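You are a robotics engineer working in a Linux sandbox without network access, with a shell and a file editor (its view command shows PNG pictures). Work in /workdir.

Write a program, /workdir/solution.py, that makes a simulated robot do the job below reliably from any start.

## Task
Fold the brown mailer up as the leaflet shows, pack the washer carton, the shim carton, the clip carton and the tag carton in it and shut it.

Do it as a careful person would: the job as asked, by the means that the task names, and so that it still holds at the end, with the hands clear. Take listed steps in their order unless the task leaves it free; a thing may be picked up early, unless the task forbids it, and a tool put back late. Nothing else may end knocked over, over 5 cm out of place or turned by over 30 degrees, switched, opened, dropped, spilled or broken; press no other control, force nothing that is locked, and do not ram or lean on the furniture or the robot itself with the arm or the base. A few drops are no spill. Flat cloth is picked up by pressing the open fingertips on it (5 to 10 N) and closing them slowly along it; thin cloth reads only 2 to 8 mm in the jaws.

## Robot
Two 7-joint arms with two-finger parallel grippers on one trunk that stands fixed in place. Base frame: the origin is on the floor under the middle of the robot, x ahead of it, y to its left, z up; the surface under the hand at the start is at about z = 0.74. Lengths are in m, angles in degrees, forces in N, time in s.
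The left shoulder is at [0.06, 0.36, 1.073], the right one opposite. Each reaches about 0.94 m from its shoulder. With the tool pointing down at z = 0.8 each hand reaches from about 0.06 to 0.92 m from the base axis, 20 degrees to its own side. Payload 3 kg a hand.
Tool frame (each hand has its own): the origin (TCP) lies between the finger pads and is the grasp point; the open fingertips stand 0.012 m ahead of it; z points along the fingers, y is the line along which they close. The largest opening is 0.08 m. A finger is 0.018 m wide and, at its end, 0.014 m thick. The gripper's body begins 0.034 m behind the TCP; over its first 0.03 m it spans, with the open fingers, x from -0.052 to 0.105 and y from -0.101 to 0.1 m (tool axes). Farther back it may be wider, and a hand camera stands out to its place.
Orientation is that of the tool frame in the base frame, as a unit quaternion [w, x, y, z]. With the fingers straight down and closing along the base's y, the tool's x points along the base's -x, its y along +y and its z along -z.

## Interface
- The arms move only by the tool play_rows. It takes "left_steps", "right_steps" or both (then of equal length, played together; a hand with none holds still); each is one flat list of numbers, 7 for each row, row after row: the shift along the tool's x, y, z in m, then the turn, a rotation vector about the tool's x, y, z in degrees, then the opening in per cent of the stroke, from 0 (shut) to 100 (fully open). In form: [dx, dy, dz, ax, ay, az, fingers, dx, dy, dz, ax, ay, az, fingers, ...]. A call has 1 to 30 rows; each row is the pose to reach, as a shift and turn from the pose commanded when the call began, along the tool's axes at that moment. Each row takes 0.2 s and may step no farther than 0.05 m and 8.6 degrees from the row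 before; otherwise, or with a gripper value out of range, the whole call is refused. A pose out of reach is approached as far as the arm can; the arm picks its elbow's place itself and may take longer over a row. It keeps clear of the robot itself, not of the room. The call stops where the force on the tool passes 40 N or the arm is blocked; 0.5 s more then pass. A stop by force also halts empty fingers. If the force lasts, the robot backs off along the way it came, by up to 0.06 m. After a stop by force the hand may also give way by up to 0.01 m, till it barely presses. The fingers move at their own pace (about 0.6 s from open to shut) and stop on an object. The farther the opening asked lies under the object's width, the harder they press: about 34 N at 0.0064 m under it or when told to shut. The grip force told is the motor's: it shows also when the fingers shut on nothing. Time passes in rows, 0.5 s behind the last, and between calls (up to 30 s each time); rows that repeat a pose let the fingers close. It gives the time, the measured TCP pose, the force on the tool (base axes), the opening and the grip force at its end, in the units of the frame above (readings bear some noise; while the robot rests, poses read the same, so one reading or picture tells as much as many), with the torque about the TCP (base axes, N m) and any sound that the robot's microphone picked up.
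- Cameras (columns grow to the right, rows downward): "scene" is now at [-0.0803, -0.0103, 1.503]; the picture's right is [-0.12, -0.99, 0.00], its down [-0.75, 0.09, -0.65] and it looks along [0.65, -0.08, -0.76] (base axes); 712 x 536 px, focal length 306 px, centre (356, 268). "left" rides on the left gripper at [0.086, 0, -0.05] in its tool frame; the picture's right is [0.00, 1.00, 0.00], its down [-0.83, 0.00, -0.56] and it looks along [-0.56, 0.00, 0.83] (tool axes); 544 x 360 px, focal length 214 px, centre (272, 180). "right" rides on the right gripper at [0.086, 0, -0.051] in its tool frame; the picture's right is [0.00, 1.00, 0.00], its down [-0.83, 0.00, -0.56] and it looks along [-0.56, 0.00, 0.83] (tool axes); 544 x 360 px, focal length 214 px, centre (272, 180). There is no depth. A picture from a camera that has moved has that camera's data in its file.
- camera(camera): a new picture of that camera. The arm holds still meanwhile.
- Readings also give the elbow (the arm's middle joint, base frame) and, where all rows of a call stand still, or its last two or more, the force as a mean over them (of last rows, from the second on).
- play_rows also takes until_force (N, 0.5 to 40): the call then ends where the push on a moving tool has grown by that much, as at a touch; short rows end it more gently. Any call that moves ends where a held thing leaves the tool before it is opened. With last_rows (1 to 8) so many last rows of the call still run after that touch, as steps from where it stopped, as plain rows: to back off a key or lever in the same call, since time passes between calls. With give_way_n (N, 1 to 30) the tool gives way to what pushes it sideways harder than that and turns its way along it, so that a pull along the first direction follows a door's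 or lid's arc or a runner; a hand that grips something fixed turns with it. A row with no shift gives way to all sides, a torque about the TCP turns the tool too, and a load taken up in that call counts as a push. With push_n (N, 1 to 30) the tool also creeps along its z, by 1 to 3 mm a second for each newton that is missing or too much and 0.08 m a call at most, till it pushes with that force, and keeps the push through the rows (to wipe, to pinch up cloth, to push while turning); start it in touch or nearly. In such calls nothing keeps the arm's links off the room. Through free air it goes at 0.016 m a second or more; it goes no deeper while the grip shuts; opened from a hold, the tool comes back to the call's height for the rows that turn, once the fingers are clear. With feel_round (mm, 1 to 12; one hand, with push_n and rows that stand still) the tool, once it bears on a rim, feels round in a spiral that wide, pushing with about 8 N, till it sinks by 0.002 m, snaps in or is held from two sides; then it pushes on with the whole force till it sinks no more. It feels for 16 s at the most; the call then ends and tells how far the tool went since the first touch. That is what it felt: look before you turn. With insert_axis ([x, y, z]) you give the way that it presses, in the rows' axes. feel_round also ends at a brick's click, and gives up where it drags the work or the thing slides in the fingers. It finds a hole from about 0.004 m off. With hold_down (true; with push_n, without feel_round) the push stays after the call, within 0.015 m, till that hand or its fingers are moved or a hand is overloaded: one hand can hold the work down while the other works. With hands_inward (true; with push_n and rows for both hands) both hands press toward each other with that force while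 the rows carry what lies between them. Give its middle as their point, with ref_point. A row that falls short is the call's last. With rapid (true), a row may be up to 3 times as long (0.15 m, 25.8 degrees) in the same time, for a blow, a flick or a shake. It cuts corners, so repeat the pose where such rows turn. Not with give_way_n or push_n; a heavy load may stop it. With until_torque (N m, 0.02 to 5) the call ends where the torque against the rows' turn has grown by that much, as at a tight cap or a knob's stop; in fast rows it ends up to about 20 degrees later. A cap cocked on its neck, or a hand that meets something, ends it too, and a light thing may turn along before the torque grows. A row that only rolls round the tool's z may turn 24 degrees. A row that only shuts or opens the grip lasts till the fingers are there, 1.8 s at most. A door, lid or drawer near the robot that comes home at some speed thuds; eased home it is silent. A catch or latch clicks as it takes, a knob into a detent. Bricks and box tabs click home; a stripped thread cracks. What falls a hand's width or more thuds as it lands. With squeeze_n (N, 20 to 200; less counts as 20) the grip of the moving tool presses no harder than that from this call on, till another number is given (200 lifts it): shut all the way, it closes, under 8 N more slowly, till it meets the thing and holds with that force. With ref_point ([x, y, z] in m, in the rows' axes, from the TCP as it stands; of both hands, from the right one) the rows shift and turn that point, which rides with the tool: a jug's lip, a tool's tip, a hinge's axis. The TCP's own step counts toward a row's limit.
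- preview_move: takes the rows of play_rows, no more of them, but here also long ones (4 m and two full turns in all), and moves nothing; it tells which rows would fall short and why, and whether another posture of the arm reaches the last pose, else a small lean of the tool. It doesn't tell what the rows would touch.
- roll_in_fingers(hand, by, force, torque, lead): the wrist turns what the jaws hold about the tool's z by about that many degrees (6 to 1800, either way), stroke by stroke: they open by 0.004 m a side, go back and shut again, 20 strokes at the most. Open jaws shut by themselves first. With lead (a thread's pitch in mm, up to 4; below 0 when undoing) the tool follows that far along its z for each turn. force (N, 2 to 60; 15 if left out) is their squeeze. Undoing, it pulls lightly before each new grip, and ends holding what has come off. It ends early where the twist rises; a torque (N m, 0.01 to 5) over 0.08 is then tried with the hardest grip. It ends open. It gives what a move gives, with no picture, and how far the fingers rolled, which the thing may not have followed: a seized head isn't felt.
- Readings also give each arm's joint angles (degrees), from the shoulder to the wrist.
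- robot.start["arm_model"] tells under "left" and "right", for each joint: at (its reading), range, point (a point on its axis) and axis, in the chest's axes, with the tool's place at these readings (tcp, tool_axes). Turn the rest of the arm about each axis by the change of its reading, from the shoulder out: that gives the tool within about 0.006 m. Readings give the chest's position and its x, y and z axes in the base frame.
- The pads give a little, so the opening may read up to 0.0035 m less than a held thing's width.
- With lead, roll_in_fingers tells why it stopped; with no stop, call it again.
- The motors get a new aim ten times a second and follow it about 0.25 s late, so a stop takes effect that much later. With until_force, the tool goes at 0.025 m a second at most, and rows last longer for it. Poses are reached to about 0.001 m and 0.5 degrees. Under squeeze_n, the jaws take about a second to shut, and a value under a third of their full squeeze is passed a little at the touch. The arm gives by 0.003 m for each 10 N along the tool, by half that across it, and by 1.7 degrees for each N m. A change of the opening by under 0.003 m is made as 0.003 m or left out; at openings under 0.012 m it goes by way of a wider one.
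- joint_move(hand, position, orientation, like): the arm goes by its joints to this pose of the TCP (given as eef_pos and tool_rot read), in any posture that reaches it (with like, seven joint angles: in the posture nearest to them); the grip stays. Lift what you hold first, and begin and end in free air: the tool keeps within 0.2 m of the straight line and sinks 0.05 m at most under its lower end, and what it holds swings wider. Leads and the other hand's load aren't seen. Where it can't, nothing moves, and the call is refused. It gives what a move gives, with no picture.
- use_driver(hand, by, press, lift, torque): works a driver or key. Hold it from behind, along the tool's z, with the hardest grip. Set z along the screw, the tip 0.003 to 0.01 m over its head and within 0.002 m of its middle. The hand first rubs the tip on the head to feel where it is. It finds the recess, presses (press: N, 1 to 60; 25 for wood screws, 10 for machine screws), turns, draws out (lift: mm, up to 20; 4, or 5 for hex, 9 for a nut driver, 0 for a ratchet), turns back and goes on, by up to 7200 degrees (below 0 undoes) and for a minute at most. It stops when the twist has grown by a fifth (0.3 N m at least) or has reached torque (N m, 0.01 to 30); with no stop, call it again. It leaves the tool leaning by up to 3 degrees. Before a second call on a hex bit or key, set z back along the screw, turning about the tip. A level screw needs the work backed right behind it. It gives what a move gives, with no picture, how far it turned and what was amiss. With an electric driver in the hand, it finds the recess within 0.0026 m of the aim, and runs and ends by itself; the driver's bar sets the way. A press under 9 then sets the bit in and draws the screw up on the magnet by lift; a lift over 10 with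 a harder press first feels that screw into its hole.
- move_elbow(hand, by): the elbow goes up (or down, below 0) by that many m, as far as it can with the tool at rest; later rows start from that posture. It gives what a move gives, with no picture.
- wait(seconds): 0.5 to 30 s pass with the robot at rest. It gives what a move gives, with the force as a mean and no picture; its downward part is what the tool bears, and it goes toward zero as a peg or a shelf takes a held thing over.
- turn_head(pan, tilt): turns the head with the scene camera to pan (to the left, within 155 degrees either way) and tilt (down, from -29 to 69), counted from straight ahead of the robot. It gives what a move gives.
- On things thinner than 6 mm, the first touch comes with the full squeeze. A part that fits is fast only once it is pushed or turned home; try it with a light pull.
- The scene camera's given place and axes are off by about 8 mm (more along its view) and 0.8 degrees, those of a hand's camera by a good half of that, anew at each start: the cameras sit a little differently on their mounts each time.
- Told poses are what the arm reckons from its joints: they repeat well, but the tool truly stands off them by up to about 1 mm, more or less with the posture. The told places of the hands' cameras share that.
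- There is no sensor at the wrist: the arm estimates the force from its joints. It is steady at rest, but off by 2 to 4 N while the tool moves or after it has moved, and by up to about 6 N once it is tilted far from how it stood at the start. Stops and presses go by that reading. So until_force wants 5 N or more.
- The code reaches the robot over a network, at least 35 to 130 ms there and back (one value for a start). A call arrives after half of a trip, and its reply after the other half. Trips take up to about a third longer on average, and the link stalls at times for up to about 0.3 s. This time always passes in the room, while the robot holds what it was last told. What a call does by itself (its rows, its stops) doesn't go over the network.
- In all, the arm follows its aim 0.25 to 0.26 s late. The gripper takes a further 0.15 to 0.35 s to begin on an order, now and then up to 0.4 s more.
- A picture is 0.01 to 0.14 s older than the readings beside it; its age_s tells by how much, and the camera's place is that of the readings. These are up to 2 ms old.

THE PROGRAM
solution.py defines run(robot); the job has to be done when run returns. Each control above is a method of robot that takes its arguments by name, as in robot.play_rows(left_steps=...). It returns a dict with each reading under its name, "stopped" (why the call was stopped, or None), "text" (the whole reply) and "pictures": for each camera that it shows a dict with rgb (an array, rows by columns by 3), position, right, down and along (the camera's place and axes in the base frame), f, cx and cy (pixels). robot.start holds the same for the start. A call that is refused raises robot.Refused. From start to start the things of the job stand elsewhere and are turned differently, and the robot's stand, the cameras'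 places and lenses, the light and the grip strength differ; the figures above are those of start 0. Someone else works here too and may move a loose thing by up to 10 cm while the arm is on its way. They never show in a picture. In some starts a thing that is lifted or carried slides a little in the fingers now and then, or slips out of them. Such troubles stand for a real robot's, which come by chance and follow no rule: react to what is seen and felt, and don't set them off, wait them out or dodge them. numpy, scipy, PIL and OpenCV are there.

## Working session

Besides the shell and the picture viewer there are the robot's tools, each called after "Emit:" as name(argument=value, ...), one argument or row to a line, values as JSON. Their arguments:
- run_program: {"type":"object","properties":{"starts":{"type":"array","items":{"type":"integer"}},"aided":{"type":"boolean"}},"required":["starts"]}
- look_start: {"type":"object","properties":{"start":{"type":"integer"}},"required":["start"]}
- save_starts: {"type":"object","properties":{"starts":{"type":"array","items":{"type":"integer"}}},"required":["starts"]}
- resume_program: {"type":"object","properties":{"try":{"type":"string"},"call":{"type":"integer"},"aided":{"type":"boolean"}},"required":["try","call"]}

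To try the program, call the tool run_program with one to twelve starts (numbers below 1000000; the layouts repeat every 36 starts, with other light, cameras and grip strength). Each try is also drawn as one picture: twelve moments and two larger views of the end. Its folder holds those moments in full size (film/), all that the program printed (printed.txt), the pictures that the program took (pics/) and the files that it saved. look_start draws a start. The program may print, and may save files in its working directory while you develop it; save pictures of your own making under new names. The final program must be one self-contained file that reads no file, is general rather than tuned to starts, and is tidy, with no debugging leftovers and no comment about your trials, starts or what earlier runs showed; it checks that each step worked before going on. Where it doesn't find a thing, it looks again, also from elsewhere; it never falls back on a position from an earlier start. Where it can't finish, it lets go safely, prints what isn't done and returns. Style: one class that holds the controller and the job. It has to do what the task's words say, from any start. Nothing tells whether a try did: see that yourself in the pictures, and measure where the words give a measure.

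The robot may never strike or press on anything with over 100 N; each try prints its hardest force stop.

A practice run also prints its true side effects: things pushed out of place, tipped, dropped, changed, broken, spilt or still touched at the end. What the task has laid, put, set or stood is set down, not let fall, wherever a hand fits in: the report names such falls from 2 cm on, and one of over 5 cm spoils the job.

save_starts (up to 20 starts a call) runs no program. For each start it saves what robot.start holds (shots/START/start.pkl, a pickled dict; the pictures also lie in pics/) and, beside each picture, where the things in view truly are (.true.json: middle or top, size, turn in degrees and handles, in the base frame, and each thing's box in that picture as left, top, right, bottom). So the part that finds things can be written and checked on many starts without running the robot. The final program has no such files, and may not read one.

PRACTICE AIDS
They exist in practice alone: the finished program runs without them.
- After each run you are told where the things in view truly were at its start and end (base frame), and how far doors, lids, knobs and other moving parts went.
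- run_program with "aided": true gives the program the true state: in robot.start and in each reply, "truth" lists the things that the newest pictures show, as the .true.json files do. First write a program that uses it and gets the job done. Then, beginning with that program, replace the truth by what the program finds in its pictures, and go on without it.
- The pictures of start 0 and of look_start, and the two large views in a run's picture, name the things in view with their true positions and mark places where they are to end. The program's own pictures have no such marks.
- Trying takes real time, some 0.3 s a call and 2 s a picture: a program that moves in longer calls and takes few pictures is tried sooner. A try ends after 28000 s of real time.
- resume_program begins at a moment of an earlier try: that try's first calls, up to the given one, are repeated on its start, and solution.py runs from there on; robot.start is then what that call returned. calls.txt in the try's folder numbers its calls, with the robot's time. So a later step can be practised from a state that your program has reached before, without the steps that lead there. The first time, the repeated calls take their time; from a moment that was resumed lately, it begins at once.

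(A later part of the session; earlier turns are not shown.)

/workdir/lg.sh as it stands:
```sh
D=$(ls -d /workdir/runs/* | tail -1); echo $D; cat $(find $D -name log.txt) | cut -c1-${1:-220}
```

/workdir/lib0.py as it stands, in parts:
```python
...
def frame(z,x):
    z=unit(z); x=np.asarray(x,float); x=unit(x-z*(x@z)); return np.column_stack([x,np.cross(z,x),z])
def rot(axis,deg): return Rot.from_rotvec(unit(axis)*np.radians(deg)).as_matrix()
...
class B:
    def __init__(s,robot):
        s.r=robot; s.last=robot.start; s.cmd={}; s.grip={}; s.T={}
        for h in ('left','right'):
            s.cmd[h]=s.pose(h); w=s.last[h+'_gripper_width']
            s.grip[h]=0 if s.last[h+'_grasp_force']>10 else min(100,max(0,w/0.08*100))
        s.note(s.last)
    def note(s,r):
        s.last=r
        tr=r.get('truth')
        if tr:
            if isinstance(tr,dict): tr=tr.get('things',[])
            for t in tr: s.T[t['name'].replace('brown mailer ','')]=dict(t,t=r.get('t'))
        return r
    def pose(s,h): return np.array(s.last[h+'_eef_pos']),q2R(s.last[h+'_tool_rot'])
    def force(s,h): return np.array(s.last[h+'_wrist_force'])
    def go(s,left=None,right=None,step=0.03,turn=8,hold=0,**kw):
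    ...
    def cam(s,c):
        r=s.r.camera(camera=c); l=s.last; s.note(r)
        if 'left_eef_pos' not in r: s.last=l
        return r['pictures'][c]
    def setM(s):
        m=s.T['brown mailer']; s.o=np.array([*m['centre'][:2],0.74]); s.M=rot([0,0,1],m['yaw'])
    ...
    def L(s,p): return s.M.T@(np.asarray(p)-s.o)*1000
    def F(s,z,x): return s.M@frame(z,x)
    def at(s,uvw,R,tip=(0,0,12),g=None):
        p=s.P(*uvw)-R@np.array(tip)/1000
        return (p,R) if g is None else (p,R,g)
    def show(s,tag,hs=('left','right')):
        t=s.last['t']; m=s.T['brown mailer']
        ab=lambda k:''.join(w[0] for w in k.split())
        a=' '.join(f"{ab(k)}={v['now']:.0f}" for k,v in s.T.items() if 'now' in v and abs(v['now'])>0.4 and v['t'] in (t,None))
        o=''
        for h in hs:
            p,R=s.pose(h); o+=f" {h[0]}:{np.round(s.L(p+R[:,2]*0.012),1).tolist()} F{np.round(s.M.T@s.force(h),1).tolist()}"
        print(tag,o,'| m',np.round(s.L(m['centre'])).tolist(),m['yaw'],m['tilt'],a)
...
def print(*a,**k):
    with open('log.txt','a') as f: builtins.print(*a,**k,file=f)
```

```bash
cd /workdir; sh lg.sh
```

```text
/workdir/runs/007_start0
above  l:[-40.1, -0.1, 15.0] F[4.0, -0.1, 2.4] r:[244.6, 0.2, 15.4] F[-0.2, 2.4, 1.1] | m [0.0, 0.0, 1.0] -85.0 0 
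hold  l:[-40.0, -0.1, 7.1] F[-1.4, -4.9, 24.4] r:[244.5, -0.2, 15.8] F[-0.3, 2.4, 1.1] | m [0.0, 0.0, 1.0] -85.0 0 
u238  l:[-40.0, -0.1, 7.1] F[-1.4, -4.9, 24.2] r:[238.0, -0.2, 0.6] F[2.5, 1.2, 0.1] | m [0.0, 0.0, 1.0] -85.0 0 
u236  l:[-40.0, -0.1, 7.1] F[-1.6, -4.9, 24.0] r:[237.7, -0.2, 0.8] F[6.5, 1.1, -0.4] | m [0.0, 0.0, 1.0] -85.0 0 
u234  l:[-40.3, 0.0, 7.1] F[-2.4, -4.5, 24.5] r:[237.5, -0.1, 0.4] F[9.7, -1.3, 0.5] | m [-1.0, 0.0, 1.0] -85.0 0 
u232  l:[-41.0, 0.2, 7.2] F[-3.5, -4.9, 23.7] r:[236.7, 0.0, 0.5] F[9.5, 0.5, 0.6] | m [-1.0, 0.0, 1.0] -85.0 0 
wait  l:[-41.0, 0.2, 7.2] F[-3.5, -4.9, 23.4] r:[236.6, 0.0, 0.5] F[9.5, 0.8, 0.7] | m [-1.0, 0.0, 1.0] -85.0 0 
a2  l:[-41.0, 0.2, 7.2] F[-3.9, -5.1, 23.8] r:[236.5, -0.1, 2.6] F[10.1, 3.0, 0.8] | m [-1.0, 0.0, 1.0] -85.0 0 row=1
a4  l:[-41.0, 0.2, 7.2] F[-3.5, -4.6, 23.2] r:[236.2, -0.2, 4.1] F[10.0, 2.0, 0.4] | m [-1.0, 0.0, 1.0] -85.0 0 row=1
a6  l:[-41.0, 0.2, 7.2] F[-3.5, -5.1, 23.4] r:[236.0, -0.0, 6.6] F[12.8, 0.1, 1.0] | m [-1.0, 0.0, 1.0] -85.0 0 riw=2 rwt=2 row=1
a10  l:[-41.0, 0.2, 7.2] F[-3.2, -5.1, 23.4] r:[231.2, 0.4, 9.6] F[1.0, -0.2, 1.5] | m [-1.0, 0.0, 1.0] -85.0 0 riw=1 rwt=1
a15  l:[-41.0, 0.2, 7.2] F[-3.5, -5.2, 23.6] r:[230.5, -0.2, 14.7] F[-0.3, 1.7, 1.8] | m [-1.0, 0.0, 1.0] -85.0 0 riw=1 rwt=1
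a20  l:[-41.0, 0.2, 7.2] F[-3.3, -4.7, 23.2] r:[229.1, -0.2, 19.3] F[-1.4, 0.8, 0.3] | m [-1.0, 0.0, 1.0] -85.0 0 riw=1 rwt=1
free  l:[-41.0, 0.2, 7.2] F[-3.3, -4.6, 23.2] r:[259.9, -0.4, 30.0] F[-0.4, 0.0, 2.2] | m [-1.0, 0.0, 1.0] -85.0 0 riw=1 rwt=1
v-124  l:[-41.0, 0.3, 7.2] F[-3.3, -4.9, 23.5] r:[59.5, -84.4, 3.2] F[0.8, 1.4, 0.5] | m [-1.0, 0.0, 1.0] -85.0 0 rwt=1
v-122  l:[-40.9, 0.3, 7.2] F[-3.2, -4.8, 23.6] r:[59.9, -82.8, 3.5] F[-0.1, 1.7, 0.1] | m [-1.0, 0.0, 1.0] -85.0 0 rwt=1
v-120  l:[-40.9, 0.5, 7.2] F[-3.2, -4.7, 23.0] r:[60.1, -81.4, 3.2] F[0.8, -0.7, 1.3] | m [-1.0, 1.0, 1.0] -85.0 0 rwt=1
v-118  l:[-40.8, 1.3, 7.2] F[-2.0, -2.7, 22.1] r:[60.6, -79.9, 3.1] F[3.8, -3.8, 1.7] | m [-1.0, 2.0, 1.0] -85.0 0 rwt=1
a2  l:[-40.7, 1.4, 7.2] F[-1.8, -2.2, 21.8] r:[60.7, -79.4, 4.6] F[3.0, -3.8, 0.3] | m [-1.0, 2.0, 1.0] -85.0 0 rwt=1 fw=1
a4  l:[-40.8, 1.5, 7.2] F[-1.6, -2.2, 21.8] r:[60.6, -79.3, 6.0] F[3.1, -4.0, -0.2] | m [-2.0, 2.0, 1.0] -84.0 0 rwt=1 fw=3
a6  l:[-40.7, 1.7, 7.2] F[-1.7, -2.9, 21.6] r:[59.6, -77.2, 9.7] F[0.1, 1.7, 0.8] | m [-1.0, 3.0, 1.0] -84.0 0 rwt=1 fw=1
a10  l:[-40.7, 1.7, 7.2] F[-1.8, -2.7, 22.0] r:[60.0, -76.9, 13.3] F[-1.2, 0.3, 1.0] | m [-1.0, 3.0, 1.0] -84.0 0 rwt=1 fw=1
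a15  l:[-40.7, 1.7, 7.2] F[-1.9, -2.7, 22.0] r:[59.9, -76.2, 18.8] F[-0.1, 0.9, -0.6] | m [-1.0, 3.0, 1.0] -84.0 0 rwt=1 fw=1
a20  l:[-40.7, 1.7, 7.2] F[-2.1, -2.8, 22.4] r:[60.5, -74.7, 22.6] F[-0.4, 1.6, 0.7] | m [-1.0, 3.0, 1.0] -84.0 0 rwt=1 fw=1
a30  l:[-40.7, 1.7, 7.2] F[-1.8, -2.4, 21.5] r:[60.3, -70.2, 32.7] F[-1.6, 1.1, 0.0] | m [-1.0, 3.0, 1.0] -84.0 0 rwt=1 fw=1
```

```bash
cd /workdir; cat > e6.py <<'E'
def run(robot):
    b=B(robot); b.setM()
    RL=b.F([0.5,0,-0.87],[-1,0,0]); RR=b.F([0,0,-1],[1,0,0])
    b.go(right=b.at((250,0,150),RR,g=0),left=b.at((-100,20,200),RL,g=80))
    b.go(left=b.at((-40,0,15),RL,g=80),right=b.at((245,0,15),RR,g=0),hold=2)
    b.go(left=b.at((-40,0,-2),RL),step=0.003,hold=2); b.show('hold')
    cs=lambda a:(np.cos(np.radians(a)),np.sin(np.radians(a)))
    for A in (4,10,30):
        b.go(right=[b.at((243,0,-0.7),RR)],step=0.01)
        b.go(right=b.at((234,0,-0.7),RR),step=0.005); b.show('in',['right'])
        b.go(right=[b.at((177+57*cs(a)[0],0,57*cs(a)[1]),RR) for a in np.linspace(0,A,4)[1:]]); b.show(f'a{A}',['right'])
        b.go(right=b.at((245,0,57*cs(A)[1]),RR)); b.show('free',['right'])
    RR=b.F([0,0,-1],[0,-1,0]); U=50
    b.go(right=[b.at((260,0,120),RR),b.at((U,-140,120),RR),b.at((U,-140,15),RR)])
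    for A in (4,10,30):
        b.go(right=[b.at((U,-137,-0.7),RR)],step=0.01)
        b.go(right=b.at((U,-126,-0.7),RR),step=0.005); b.show('in',['right'])
        b.go(right=[b.at((U,-68-58*cs(a)[0],58*cs(a)[1]),RR) for a in np.linspace(0,A,4)[1:]]); b.show(f'a{A}',['right'])
        b.go(right=b.at((U,-140,58*cs(A)[1]),RR)); b.show('free',['right'])
    b.cam('right')
E
cat lib0.py e6.py > solution.py
```

```text
(no output)
```

Emit:
run_program(
  starts=[0],
  aided=true,
)

```text
start 0: the program ran to its end; ended at 37 s after 29 calls; force stops 5, the hardest at 40 N; side effects: mailer is still touched; picture: runs/008_start0/film.png
truly, at the start (base frame, m): brown mailer middle [0.487, -0.1, 0.741], turned -85.0 degrees; washer carton middle [0.525, 0.219, 0.749], turned -28.0 degrees; brown mailer inside top [0.491, -0.099, 0.743], turned -85.0 degrees; shim carton middle [0.692, 0.153, 0.749], turned -98.0 degrees; clip carton middle [0.646, -0.391, 0.749], turned -133.0 degrees; tag carton middle [0.691, -0.298, 0.749], turned -19.0 degrees; brown mailer right inner wall middle [0.505, -0.298, 0.741], turned to 0.0 degrees (shut 90.0, open 0.0); brown mailer right wall top middle [0.502, -0.264, 0.741], turned to 0.0 degrees (shut 90.0, open 0.0); brown mailer right outer wall middle [0.499, -0.229, 0.741], turned to -0.0 degrees (shut 90.0, open 0.0); brown mailer right front ear middle [0.409, -0.228, 0.741], turned to -0.0 degrees (shut 90.0, open 0.0); brown mailer left lid wing middle [0.657, 0.026, 0.741], turned to 0.0 degrees (shut 90.0, open 0.0); brown mailer right back ear middle [0.587, -0.212, 0.741], turned to 0.0 degrees (shut 90.0, open 0.0); brown mailer left back ear middle [0.565, 0.029, 0.741], turned to 0.0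 degrees (shut 90.0, open 0.0); knurled nut middle [0.488, -0.465, 0.749], turned -90.0 degrees; brown mailer left inner wall middle [0.469, 0.099, 0.741], turned to 0.0 degrees (shut 90.0, open 0.0); brown mailer left wall top middle [0.472, 0.065, 0.741], turned to 0.0 degrees (shut 90.0, open 0.0)
truly, at the end (base frame, m): brown mailer middle [0.492, -0.097, 0.742], turned -84.0 degrees; washer carton middle [0.525, 0.219, 0.749], turned -28.0 degrees; brown mailer inside top [0.496, -0.097, 0.743], turned -84.0 degrees; shim carton middle [0.692, 0.153, 0.749], turned -98.0 degrees; clip carton middle [0.646, -0.391, 0.749], turned -133.0 degrees; tag carton middle [0.691, -0.298, 0.749], turned -19.0 degrees; brown mailer front wall middle [0.402, -0.106, 0.742], turned to 0.6 degrees (shut 90.0, open 0.0); brown mailer left outer wall middle [0.479, 0.032, 0.742], turned to 0.0 degrees (shut 90.0, open 0.0); brown mailer right front ear middle [0.416, -0.227, 0.742], turned to 0.0 degrees (shut 90.0, open 0.0); brown mailer back wall middle [0.582, -0.088, 0.741], turned to -0.0 degrees (shut 90.0, open 0.0); brown mailer left front ear middle [0.391, 0.015, 0.742], turned to 0.0 degrees (shut 90.0, open 0.0); brown mailer left wall top middle [0.475, 0.067, 0.742], turned to -0.0 degrees (shut 90.0, open 0.0); brown mailer left back ear middle [0.568, 0.033, 0.742], turned to 0.0 degrees (shut 90.0, open 0.0); brown mailer left inner wall middle [0.472, 0.101, 0.742], turned to -0.0 degrees (shut 90.0, open 0.0); brown mailer right outer wall middle [0.505, -0.226, 0.742], turned to 0.0 degrees (shut 90.0, open 0.0); brown mailer lid middle [0.671, -0.079, 0.742], turned to 0.0 degrees (shut 90.0, open 0.0)
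truly, parts that move: brown mailer right inner wall turns from 90 (shut) to 0 (open) degrees: 0 at the start, 0 to 13.1 on the way, 0.3 at the end; brown mailer right wall top turns from 90 (shut) to 0 (open) degrees: 0 at the start, 0 to 13.3 on the way, 0 at the end; brown mailer right outer wall turns from 90 (shut) to 0 (open) degrees: -0 at the start, -0 to 1.8 on the way, 0 at the end; brown mailer right front ear turns from 90 (shut) to 0 (open) degrees: -0 at the start, -0 to -0 on the way, 0 at the end; brown mailer left lid wing turns from 90 (shut) to 0 (open) degrees: 0 at the start, 0 to 0 on the way, 0 at the end; brown mailer right back ear turns from 90 (shut) to 0 (open) degrees: 0 at the start, 0 to 0 on the way, 0 at the end; brown mailer left back ear turns from 90 (shut) to 0 (open) degrees: 0 at the start, 0 to 0 on the way, 0 at the end; brown mailer left inner wall turns from 90 (shut) to 0 (open) degrees: 0 at the start, 0 to 0 on the way, -0 at the end
```

```bash
cd /workdir; sh lg.sh
```

```text
/workdir/runs/008_start0
hold  l:[-39.7, -0.2, 7.1] F[-1.3, -4.8, 23.9] r:[245.4, -0.2, 15.5] F[-0.8, 0.9, 1.5] | m [0.0, 0.0, 1.0] -85.0 0 
in  r:[237.7, 0.1, 0.0] F[8.5, 1.8, 1.7] | m [0.0, 0.0, 1.0] -85.0 0 
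a4  r:[237.7, 0.2, 4.5] F[11.6, 0.9, -0.5] | m [0.0, 0.0, 1.0] -85.0 0 row=2
free  r:[244.7, -0.1, 4.1] F[-0.2, -0.1, 0.4] | m [0.0, 0.0, 1.0] -85.0 0 row=0
in  r:[237.4, -0.2, 0.0] F[7.8, -0.2, 3.1] | m [-1.0, 0.0, 1.0] -85.0 0 
a10  r:[233.5, 0.2, 9.9] F[-0.8, 0.8, 1.5] | m [-1.0, 0.0, 1.0] -85.0 0 riw=1 rwt=1
free  r:[244.4, -0.6, 10.3] F[-0.5, 1.6, 1.0] | m [-1.0, 0.0, 1.0] -85.0 0 riw=1 rwt=1
in  r:[236.9, -0.1, -0.3] F[8.5, 0.5, 0.3] | m [-1.0, 0.0, 1.0] -85.0 0 riw=1 rwt=1
a30  r:[229.3, -0.1, 29.0] F[5.8, -1.9, 1.1] | m [-2.0, 0.0, 1.0] -85.0 0 riw=13 rwt=13 row=1
free  r:[244.8, -0.2, 28.6] F[-0.7, 1.2, 0.5] | m [-2.0, 0.0, 1.0] -85.0 0 
   stopped: stopped in row 2 (right hand): the force on the tool passed its limit at 40 N (the readings are from after the stop); the commanded pose is now the measured one
   stopped: stopped in row 3 (right hand): the force on the tool passed its limit at 40 N (the readings are from after the stop); the commanded pose is now the measured one
in  r:[50.0, -129.2, 0.2] F[0.3, 1.6, 0.4] | m [-2.0, 2.0, 2.0] -85.0 0 
a4  r:[50.2, -126.0, 3.7] F[-1.4, 0.6, 0.4] | m [-3.0, 5.0, 2.0] -84.0 0 fw=1
free  r:[50.1, -139.9, 3.7] F[-0.7, 0.6, 0.0] | m [-3.0, 5.0, 2.0] -84.0 0 fw=1
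   stopped: stopped in row 1 (right hand): the force on the tool passed its limit at 40 N (the readings are from after the stop); the commanded pose is now the measured one
   stopped: stopped in row 3 (right hand): the force on the tool passed its limit at 40 N (the readings are from after the stop); the commanded pose is now the measured one
in  r:[49.7, -129.0, 0.0] F[0.0, 2.4, 0.3] | m [-3.0, 5.0, 2.0] -84.0 0 fw=1
a10  r:[50.0, -125.2, 9.9] F[1.5, 0.7, 1.7] | m [-3.0, 5.0, 2.0] -84.0 0 fw=1
free  r:[49.9, -140.1, 10.2] F[0.3, 0.4, 0.6] | m [-3.0, 5.0, 2.0] -84.0 0 fw=1
   stopped: stopped in row 2 (right hand): the force on the tool passed its limit at 40 N (the readings are from after the stop); the commanded pose is now the measured one
in  r:[49.8, -135.4, -0.1] F[-0.4, 0.6, 0.1] | m [-3.0, 5.0, 2.0] -84.0 0 fw=1
a30  r:[49.5, -118.4, 29.1] F[-0.5, 1.1, 1.2] | m [-3.0, 5.0, 2.0] -84.0 0 fw=1
free  r:[50.4, -140.3, 29.4] F[-1.0, 0.2, 1.7] | m [-3.0, 5.0, 2.0] -84.0 0 fw=1
```

```bash
cd /workdir
cat > e7.py <<'E'
def run(robot):
    b=B(robot); b.setM()
    RL=b.F([0,-0.5,-0.87],[0,1,0]); RR=b.F([0,0,-1],[0,-1,0]); U=30
    b.go(right=b.at((U,-145,150),RR,g=0),left=b.at((-100,60,200),b.F([0,0,-1],[-1,0,0]),g=100))
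    b.go(left=b.at((0,40,100),RL))
    r=b.go(left=b.at((0,40,15),RL),right=b.at((U,-137,15),RR,g=0),hold=2); print(r['left_joint angles'])
    b.go(left=b.at((0,40,-2),RL),step=0.003,hold=2); b.show('hold')
    cs=lambda a:(np.cos(np.radians(a)),np.sin(np.radians(a)))
    b.go(right=[b.at((U,-135,0.3),RR)],step=0.005)
    b.go(right=b.at((U,-126,0.3),RR),step=0.005); b.show('in',['right'])
    b.go(right=[b.at((U,-68-56*cs(a)[0],56*cs(a)[1]),RR) for a in (10,20,30,40)]); b.show(f'a',['right'])
    b.cam('right')
    b.go(right=b.at((U,-95,36),RR),step=0.01); b.show('65',['right'])
    for A in (90,110,130,150):
        w=[b.at((U,-70,40),RR)]+[b.at((U,-70-42*cs(a)[0],1.5+42*cs(a)[1]),RR) for a in range(90,A+1,10)]
        b.go(right=w,step=0.01); b.show(f'a{A}')
        if A==90: b.note(robot.wait(seconds=0.5)); b.show('w',['right'])
        b.go(right=w[::-1]+[b.at((U,-118,25),RR)],step=0.01); b.show('free',['right'])
        b.note(robot.wait(seconds=10)); b.show('10s',['right'])
    b.note(robot.wait(seconds=30)); b.show('30s',['right'])
    b.cam('scene')
E
cat lib0.py e7.py > solution.py
```

```text
(no output)
```

Emit:
run_program(
  starts=[0],
  aided=true,
)

```text
start 0: the program ran to its end; ended at 108 s after 24 calls; force stops 0; side effects: mailer is still touched; picture: runs/009_start0/film.png
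truly, at the start (base frame, m): brown mailer middle [0.487, -0.1, 0.741], turned -85.0 degrees; washer carton middle [0.525, 0.219, 0.749], turned -28.0 degrees; brown mailer inside top [0.491, -0.099, 0.743], turned -85.0 degrees; shim carton middle [0.692, 0.153, 0.749], turned -98.0 degrees; clip carton middle [0.646, -0.391, 0.749], turned -133.0 degrees; tag carton middle [0.691, -0.298, 0.749], turned -19.0 degrees; brown mailer right inner wall middle [0.505, -0.298, 0.741], turned to 0.0 degrees (shut 90.0, open 0.0); brown mailer right wall top middle [0.502, -0.264, 0.741], turned to 0.0 degrees (shut 90.0, open 0.0); brown mailer right outer wall middle [0.499, -0.229, 0.741], turned to -0.0 degrees (shut 90.0, open 0.0); brown mailer right front ear middle [0.409, -0.228, 0.741], turned to -0.0 degrees (shut 90.0, open 0.0); brown mailer left lid wing middle [0.657, 0.026, 0.741], turned to 0.0 degrees (shut 90.0, open 0.0); brown mailer right back ear middle [0.587, -0.212, 0.741], turned to 0.0 degrees (shut 90.0, open 0.0); brown mailer left back ear middle [0.565, 0.029, 0.741], turned to 0.0 degrees (shut 90.0, open 0.0); knurled nut middle [0.488, -0.465, 0.749], turned -90.0 degrees; brown mailer left inner wall middle [0.469, 0.099, 0.741], turned to 0.0 degrees (shut 90.0, open 0.0); brown mailer left wall top middle [0.472, 0.065, 0.741], turned to 0.0 degrees (shut 90.0, open 0.0)
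truly, at the end (base frame, m): brown mailer middle [0.49, -0.101, 0.741], turned -85.0 degrees; washer carton middle [0.525, 0.219, 0.749], turned -28.0 degrees; brown mailer inside top [0.494, -0.1, 0.743], turned -85.0 degrees; shim carton middle [0.692, 0.153, 0.749], turned -98.0 degrees; clip carton middle [0.646, -0.391, 0.749], turned -133.0 degrees; tag carton middle [0.691, -0.298, 0.749], turned -19.0 degrees; brown mailer back wall middle [0.581, -0.092, 0.741], turned to 0.0 degrees (shut 90.0, open 0.0); brown mailer front wall middle [0.401, -0.109, 0.742], turned to 1.3 degrees (shut 90.0, open 0.0); brown mailer right front ear middle [0.413, -0.23, 0.742], turned to 0.0 degrees (shut 90.0, open 0.0); brown mailer right back ear middle [0.591, -0.213, 0.742], turned to 0.0 degrees (shut 90.0, open 0.0); brown mailer left back ear middle [0.568, 0.028, 0.742], turned to 0.0 degrees (shut 90.0, open 0.0); brown mailer lid middle [0.669, -0.084, 0.741], turned to -0.0 degrees (shut 90.0, open 0.0); brown mailer right outer wall middle [0.503, -0.23, 0.742], turned to 0.0 degrees (shut 90.0, open 0.0); brown mailer left outer wall middle [0.478, 0.029, 0.742], turned to 0.0 degrees (shut 90.0, open 0.0); brown mailer left front ear middle [0.39, 0.011, 0.742], turned to 0.0 degrees (shut 90.0, open 0.0); brown mailer right wall top middle [0.506, -0.265, 0.742], turned to -0.0 degrees (shut 90.0, open 0.0)
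truly, parts that move: brown mailer right inner wall turns from 90 (shut) to 0 (open) degrees: 0 at the start, 0 to 0 on the way, 0 at the end; brown mailer right wall top turns from 90 (shut) to 0 (open) degrees: 0 at the start, 0 to 0 on the way, -0 at the end; brown mailer right outer wall turns from 90 (shut) to 0 (open) degrees: -0 at the start, -0 to -0 on the way, 0 at the end; brown mailer right front ear turns from 90 (shut) to 0 (open) degrees: -0 at the start, -0 to -0 on the way, 0 at the end; brown mailer left lid wing turns from 90 (shut) to 0 (open) degrees: 0 at the start, 0 to 0 on the way, 0 at the end; brown mailer right back ear turns from 90 (shut) to 0 (open) degrees: 0 at the start, 0 to 0 on the way, 0 at the end; brown mailer left back ear turns from 90 (shut) to 0 (open) degrees: 0 at the start, 0 to 0 on the way, 0 at the end; brown mailer left inner wall turns from 90 (shut) to 0 (open) degrees: 0 at the start, 0 to 0 on the way, 0 at the end
```

```bash
cd /workdir; sh lg.sh
```

```text
/workdir/runs/009_start0
[14.9, 62.6, 33.2, 76.2, -9.8, 69.5, -131.7]
hold  l:[0.1, 40.9, 7.2] F[-5.0, -4.0, 21.8] r:[30.1, -137.0, 14.6] F[0.1, 1.4, 0.0] | m [0.0, 0.0, 1.0] -85.0 0 
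in  r:[30.1, -129.2, -0.2] F[-1.0, -6.2, 1.5] | m [0.0, 2.0, 1.0] -85.0 0 
a  r:[30.3, -110.8, 36.3] F[-0.3, 0.1, 1.0] | m [1.0, 3.0, 1.0] -84.0 0 fw=1
65  r:[29.5, -94.6, 36.1] F[0.6, 0.7, 1.8] | m [1.0, 3.0, 1.0] -84.0 0 fw=1
a90  l:[1.1, 43.3, 7.2] F[1.1, 0.2, 18.6] r:[30.3, -69.8, 43.5] F[-1.2, 0.1, -0.5] | m [1.0, 3.0, 1.0] -84.0 0 fw=1
w  r:[30.2, -69.8, 43.5] F[-1.2, 0.2, -0.2] | m [1.0, 3.0, 1.0] -84.0 0 fw=1
free  r:[30.2, -117.7, 25.0] F[-1.2, 0.2, 1.5] | m [1.0, 3.0, 1.0] -84.0 0 fw=1
10s  r:[30.1, -118.0, 25.1] F[-1.2, 1.2, 1.8] | m [1.0, 3.0, 1.0] -84.0 0 fw=1
a110  l:[1.2, 43.3, 7.2] F[1.4, 0.1, 18.6] r:[30.2, -56.0, 40.6] F[0.6, 2.9, 0.1] | m [1.0, 3.0, 1.0] -84.0 0 fw=1
free  r:[30.0, -117.8, 25.6] F[-1.2, 0.9, 0.5] | m [1.0, 3.0, 1.0] -84.0 0 fw=1
10s  r:[29.9, -117.7, 25.5] F[-1.3, 0.9, 0.6] | m [1.0, 3.0, 1.0] -84.0 0 fw=1
a130  l:[1.2, 43.4, 7.2] F[1.4, 0.1, 19.2] r:[29.9, -43.9, 34.4] F[0.4, 1.3, 0.0] | m [1.0, 3.0, 1.0] -84.0 0 fw=1
free  r:[30.0, -119.2, 25.4] F[-0.5, 2.4, 1.1] | m [1.0, 3.0, 1.0] -84.0 0 fw=1
10s  r:[30.1, -118.9, 25.4] F[-0.5, 2.3, 1.1] | m [1.0, 3.0, 1.0] -85.0 0 fw=1
a150  l:[1.3, 43.4, 7.2] F[1.7, 0.3, 18.8] r:[30.3, -43.6, 33.9] F[0.4, 1.1, 1.2] | m [1.0, 3.0, 1.0] -85.0 0 fw=1
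free  r:[29.9, -127.8, 36.9] F[1.0, 2.3, 2.2] | m [1.0, 3.0, 1.0] -85.0 0 fw=1
10s  r:[29.9, -127.8, 36.7] F[1.0, 2.2, 2.1] | m [1.0, 3.0, 1.0] -85.0 0 fw=1
30s  r:[29.9, -127.9, 36.7] F[1.0, 2.1, 2.2] | m [1.0, 3.0, 1.0] -85.0 0 fw=1
```

```bash
cd /workdir; cat > e8.py <<'E'
def run(robot):
    b=B(robot); b.setM()
    RL=b.F([0,0,-1],[0,1,0]); RR=b.F([0,0,-1],[0,-1,0]); U=35
    b.go(right=b.at((U,-145,150),RR,g=0),left=b.at((-100,60,200),b.F([0,0,-1],[-1,0,0]),g=100))
    b.go(left=b.at((U,45,100),RL))
    r=b.go(left=b.at((U,45,15),RL),right=b.at((U,-137,15),RR,g=0),hold=2); print(r['left_joint angles'])
    b.go(left=b.at((U,45,-6),RL),step=0.003,hold=2); b.show('hold')
    h0=b.pose('left')[0]; o0=b.o.copy()
    cs=lambda a:(np.cos(np.radians(a)),np.sin(np.radians(a)))
    def trial(d,sp,t0,t1,yaw,w0=0.4):
        b.o=o0+(b.pose('left')[0]-h0)*[1,1,0]
        def R(t): return b.M@rot([1,0,0],t)@rot([0,0,1],yaw)@frame([0,0,-1],[0,-1,0])
        dv=(b.M.T@R(0)).T@np.array([0,1,0]); tip=(9*np.round(dv[0]*1.2),14*np.round(dv[1]*1.2),12)
        b.go(right=[b.at((U,-130,12),R(t0),tip)])
        b.go(right=[b.at((U,-126,w0),R(t0),tip)],step=0.004)
        b.go(right=b.at((U,-122+d,w0),R(t0),tip),step=0.004)
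        p,Q=b.pose('right'); q=b.L(p+Q@np.array(tip)/1000); F=b.M.T@b.force('right')
        b.go(right=[b.at((U,-59-(63-d)*cs(a)[0],w0+(63-d)*cs(a)[1]),R(t0+(t1-t0)*a/20),tip) for a in range(sp,21,sp)])
        a=b.T['front wall']['now']; F2=b.M.T@b.force('right')
        b.go(right=b.at((U,-135,22),R(t1),tip))
        print((d,sp,t0,t1,yaw),'in',q.round(1),F.round(1),'->',a,F2.round(1),'rest',b.T['front wall']['now'],'hold',((b.pose('left')[0]-h0)*1000).round(1),b.L(b.T['brown mailer']['centre']).round(1))
    for v in [(4,10,0,0,0),(7,10,0,0,0),(10,10,0,0,0),(7,5,0,0,0),(7,20,0,0,0),(7,10,0,15,0),(7,10,-10,-10,0),(7,10,-25,-25,0),(7,10,0,0,45),(7,10,0,15,45),(7,10,0,0,90),(7,10,0,15,90)]:
        trial(*v)
E
cat lib0.py e8.py > solution.py
```

```text
(no output)
```

Emit:
run_program(
  starts=[33],
  aided=true,
)

```text
start 33: the program ran to its end; ended at 71 s after 64 calls; force stops 0; side effects: none; picture: runs/010_start33/film.png
truly, at the start (base frame, m): brown mailer middle [0.562, -0.006, 0.741], turned -94.0 degrees; washer carton middle [0.673, 0.165, 0.749], turned -44.0 degrees; brown mailer inside top [0.566, -0.006, 0.743], turned -94.0 degrees; shim carton middle [0.801, 0.185, 0.749], turned 9.0 degrees; clip carton middle [0.484, -0.295, 0.749], turned 105.0 degrees; tag carton middle [0.739, -0.229, 0.749], turned 7.0 degrees; brown mailer right inner wall middle [0.548, -0.204, 0.741], turned to 0.0 degrees (shut 90.0, open 0.0); brown mailer right wall top middle [0.551, -0.17, 0.741], turned to 0.0 degrees (shut 90.0, open 0.0); knurled nut middle [0.538, -0.465, 0.749], turned -90.0 degrees; brown mailer right outer wall middle [0.553, -0.135, 0.741], turned to -0.0 degrees (shut 90.0, open 0.0); brown mailer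 left inner wall middle [0.575, 0.193, 0.741], turned to 0.0 degrees (shut 90.0, open 0.0); brown mailer right front ear middle [0.465, -0.12, 0.741], turned to -0.0 degrees (shut 90.0, open 0.0); brown mailer left wall top middle [0.573, 0.159, 0.741], turned to 0.0 degrees (shut 90.0, open 0.0); brown mailer left outer wall middle [0.571, 0.124, 0.741], turned to -0.0 degrees (shut 90.0, open 0.0); brown mailer left front ear middle [0.481, 0.121, 0.741], turned to -0.0 degrees (shut 90.0, open 0.0); brown mailer right back ear middle [0.643, -0.133, 0.741], turned to 0.0 degrees (shut 90.0, open 0.0)
truly, at the end (base frame, m): brown mailer middle [0.562, -0.006, 0.741], turned -94.0 degrees; washer carton middle [0.673, 0.165, 0.749], turned -44.0 degrees; brown mailer inside top [0.566, -0.006, 0.743], turned -94.0 degrees; shim carton middle [0.801, 0.185, 0.749], turned 9.0 degrees; clip carton middle [0.484, -0.295, 0.749], turned 105.0 degrees; tag carton middle [0.739, -0.229, 0.749], turned 7.0 degrees; brown mailer back wall middle [0.652, -0.012, 0.741], turned to -0.0 degrees (shut 90.0, open 0.0); brown mailer right back ear middle [0.643, -0.133, 0.741], turned to 0.0 degrees (shut 90.0, open 0.0); brown mailer right outer wall middle [0.553, -0.135, 0.741], turned to -0.0 degrees (shut 90.0, open 0.0); brown mailer right wall top middle [0.551, -0.17, 0.741], turned to 0.0 degrees (shut 90.0, open 0.0); brown mailer lid middle [0.741, -0.018, 0.741], turned to -0.0 degrees (shut 90.0, open 0.0); brown mailer front wall middle [0.472, 0.001, 0.741], turned to 0.0 degrees (shut 90.0, open 0.0); brown mailer right lid wing middle [0.734, -0.128, 0.741], turned to 0.0 degrees (shut 90.0, open 0.0); brown mailer right front ear middle [0.465, -0.12, 0.741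], turned to -0.0 degrees (shut 90.0, open 0.0); brown mailer left back ear middle [0.659, 0.109, 0.741], turned to -0.0 degrees (shut 90.0, open 0.0); brown mailer right inner wall middle [0.548, -0.204, 0.741], turned to 0.0 degrees (shut 90.0, open 0.0)
truly, parts that move: brown mailer right inner wall turns from 90 (shut) to 0 (open) degrees: 0 at the start, 0 to 0 on the way, 0 at the end; brown mailer right wall top turns from 90 (shut) to 0 (open) degrees: 0 at the start, 0 to 0 on the way, 0 at the end; brown mailer right outer wall turns from 90 (shut) to 0 (open) degrees: -0 at the start, -0 to -0 on the way, -0 at the end; brown mailer left inner wall turns from 90 (shut) to 0 (open) degrees: 0 at the start, 0 to 0 on the way, 0 at the end; brown mailer right front ear turns from 90 (shut) to 0 (open) degrees: -0 at the start, -0 to -0 on the way, -0 at the end; brown mailer left wall top turns from 90 (shut) to 0 (open) degrees: 0 at the start, 0 to 0 on the way, 0 at the end; brown mailer left outer wall turns from 90 (shut) to 0 (open) degrees: -0 at the start, -0 to -0 on the way, -0 at the end; brown mailer left front ear turns from 90 (shut) to 0 (open) degrees: -0 at the start, -0 to -0 on the way, -0 at the end
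```

```bash
cd /workdir; sh lg.sh
```

```text
/workdir/runs/010_start33
[-16.4, 78.1, 76.0, 91.2, -78.0, 76.1, -112.1]
hold  l:[35.5, 44.8, 61.9] F[-0.6, 0.5, 1.1] r:[35.3, -144.6, 147.8] F[1.7, 0.0, 1.2] | m [0.0, 0.0, 1.0] -94.0 0 
(4, 10, 0, 0, 0) in [  35.3 -135.3  137.6] [2.4 0.3 1.1] -> 0.0 [2.4 0.3 1.1] rest 0.0 hold [ 0.2  0.1 -0.1] [0. 0. 1.]
(7, 10, 0, 0, 0) in [  35.1 -136.2  117. ] [1.2 0.5 0.4] -> 0.0 [1.5 0.4 0.4] rest 0.0 hold [ 0.3  0.1 -0.1] [ 0.1 -0.2  1. ]
(10, 10, 0, 0, 0) in [  35.3 -136.1   97.9] [ 1.7  0.5 -0.5] -> 0.0 [ 2.  -0.4  0.3] rest 0.0 hold [ 0.3  0.1 -0.1] [ 0.1 -0.3  1. ]
(7, 5, 0, 0, 0) in [  35.7 -142.3   88.5] [ 1.7 -1.6 -0.3] -> 0.0 [ 2.3 -1.5  0.1] rest 0.0 hold [ 0.3  0.1 -0.1] [ 0.1 -0.3  1. ]
(7, 20, 0, 0, 0) in [  35.9 -142.1   88.4] [ 0.9 -0.7  1.1] -> 0.0 [ 2.8  1.5 -1. ] rest 0.0 hold [0.2 0.1 0. ] [ 0.1 -0.3  1. ]
(7, 10, 0, 15, 0) in [  35.4 -142.    88.7] [ 2.3 -0.7  1.9] -> 0.0 [ 2.9 -0.3 -0.5] rest 0.0 hold [0.2 0.  0. ] [ 0.1 -0.2  1. ]
(7, 10, -10, -10, 0) in [  35.7 -156.7   99.4] [ 0.8  0.1 -0.7] -> 0.0 [ 2.8 -0.8 -1.3] rest 0.0 hold [0.2 0.1 0. ] [ 0.  -0.2  1. ]
(7, 10, -25, -25, 0) in [  35.  -176.5  108.9] [3.2 0.2 0.4] -> 0.0 [ 1.2 -1.2  0.9] rest 0.0 hold [ 0.2  0.  -0.1] [ 0.1 -0.2  1. ]
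(7, 10, 0, 0, 45) in [  34.9 -175.8  108.6] [ 2.2 -1.4  0.7] -> 0.0 [ 3.6  1.5 -1. ] rest 0.0 hold [-0.1  0.   0. ] [ 0.  -0.2  1. ]
(7, 10, 0, 15, 45) in [  35.7 -176.1  109. ] [ 2.7 -1.7  0.4] -> 0.0 [2.7 3.  0. ] rest 0.0 hold [-0.2 -0.1  0. ] [-0.   0.1  1. ]
(7, 10, 0, 0, 90) in [  35.  -175.8  109.1] [ 1.  -0.2 -0.4] -> 0.0 [ 1.   2.4 -0.3] rest 0.0 hold [0. 0. 0.] [-0.1  0.2  1. ]
(7, 10, 0, 15, 90) in [  35.6 -176.5  108.7] [ 1.9 -0.2 -0.6] -> 0.0 [ 3.   2.2 -1.8] rest 0.0 hold [0.1 0.  0. ] [0. 0. 1.]
```

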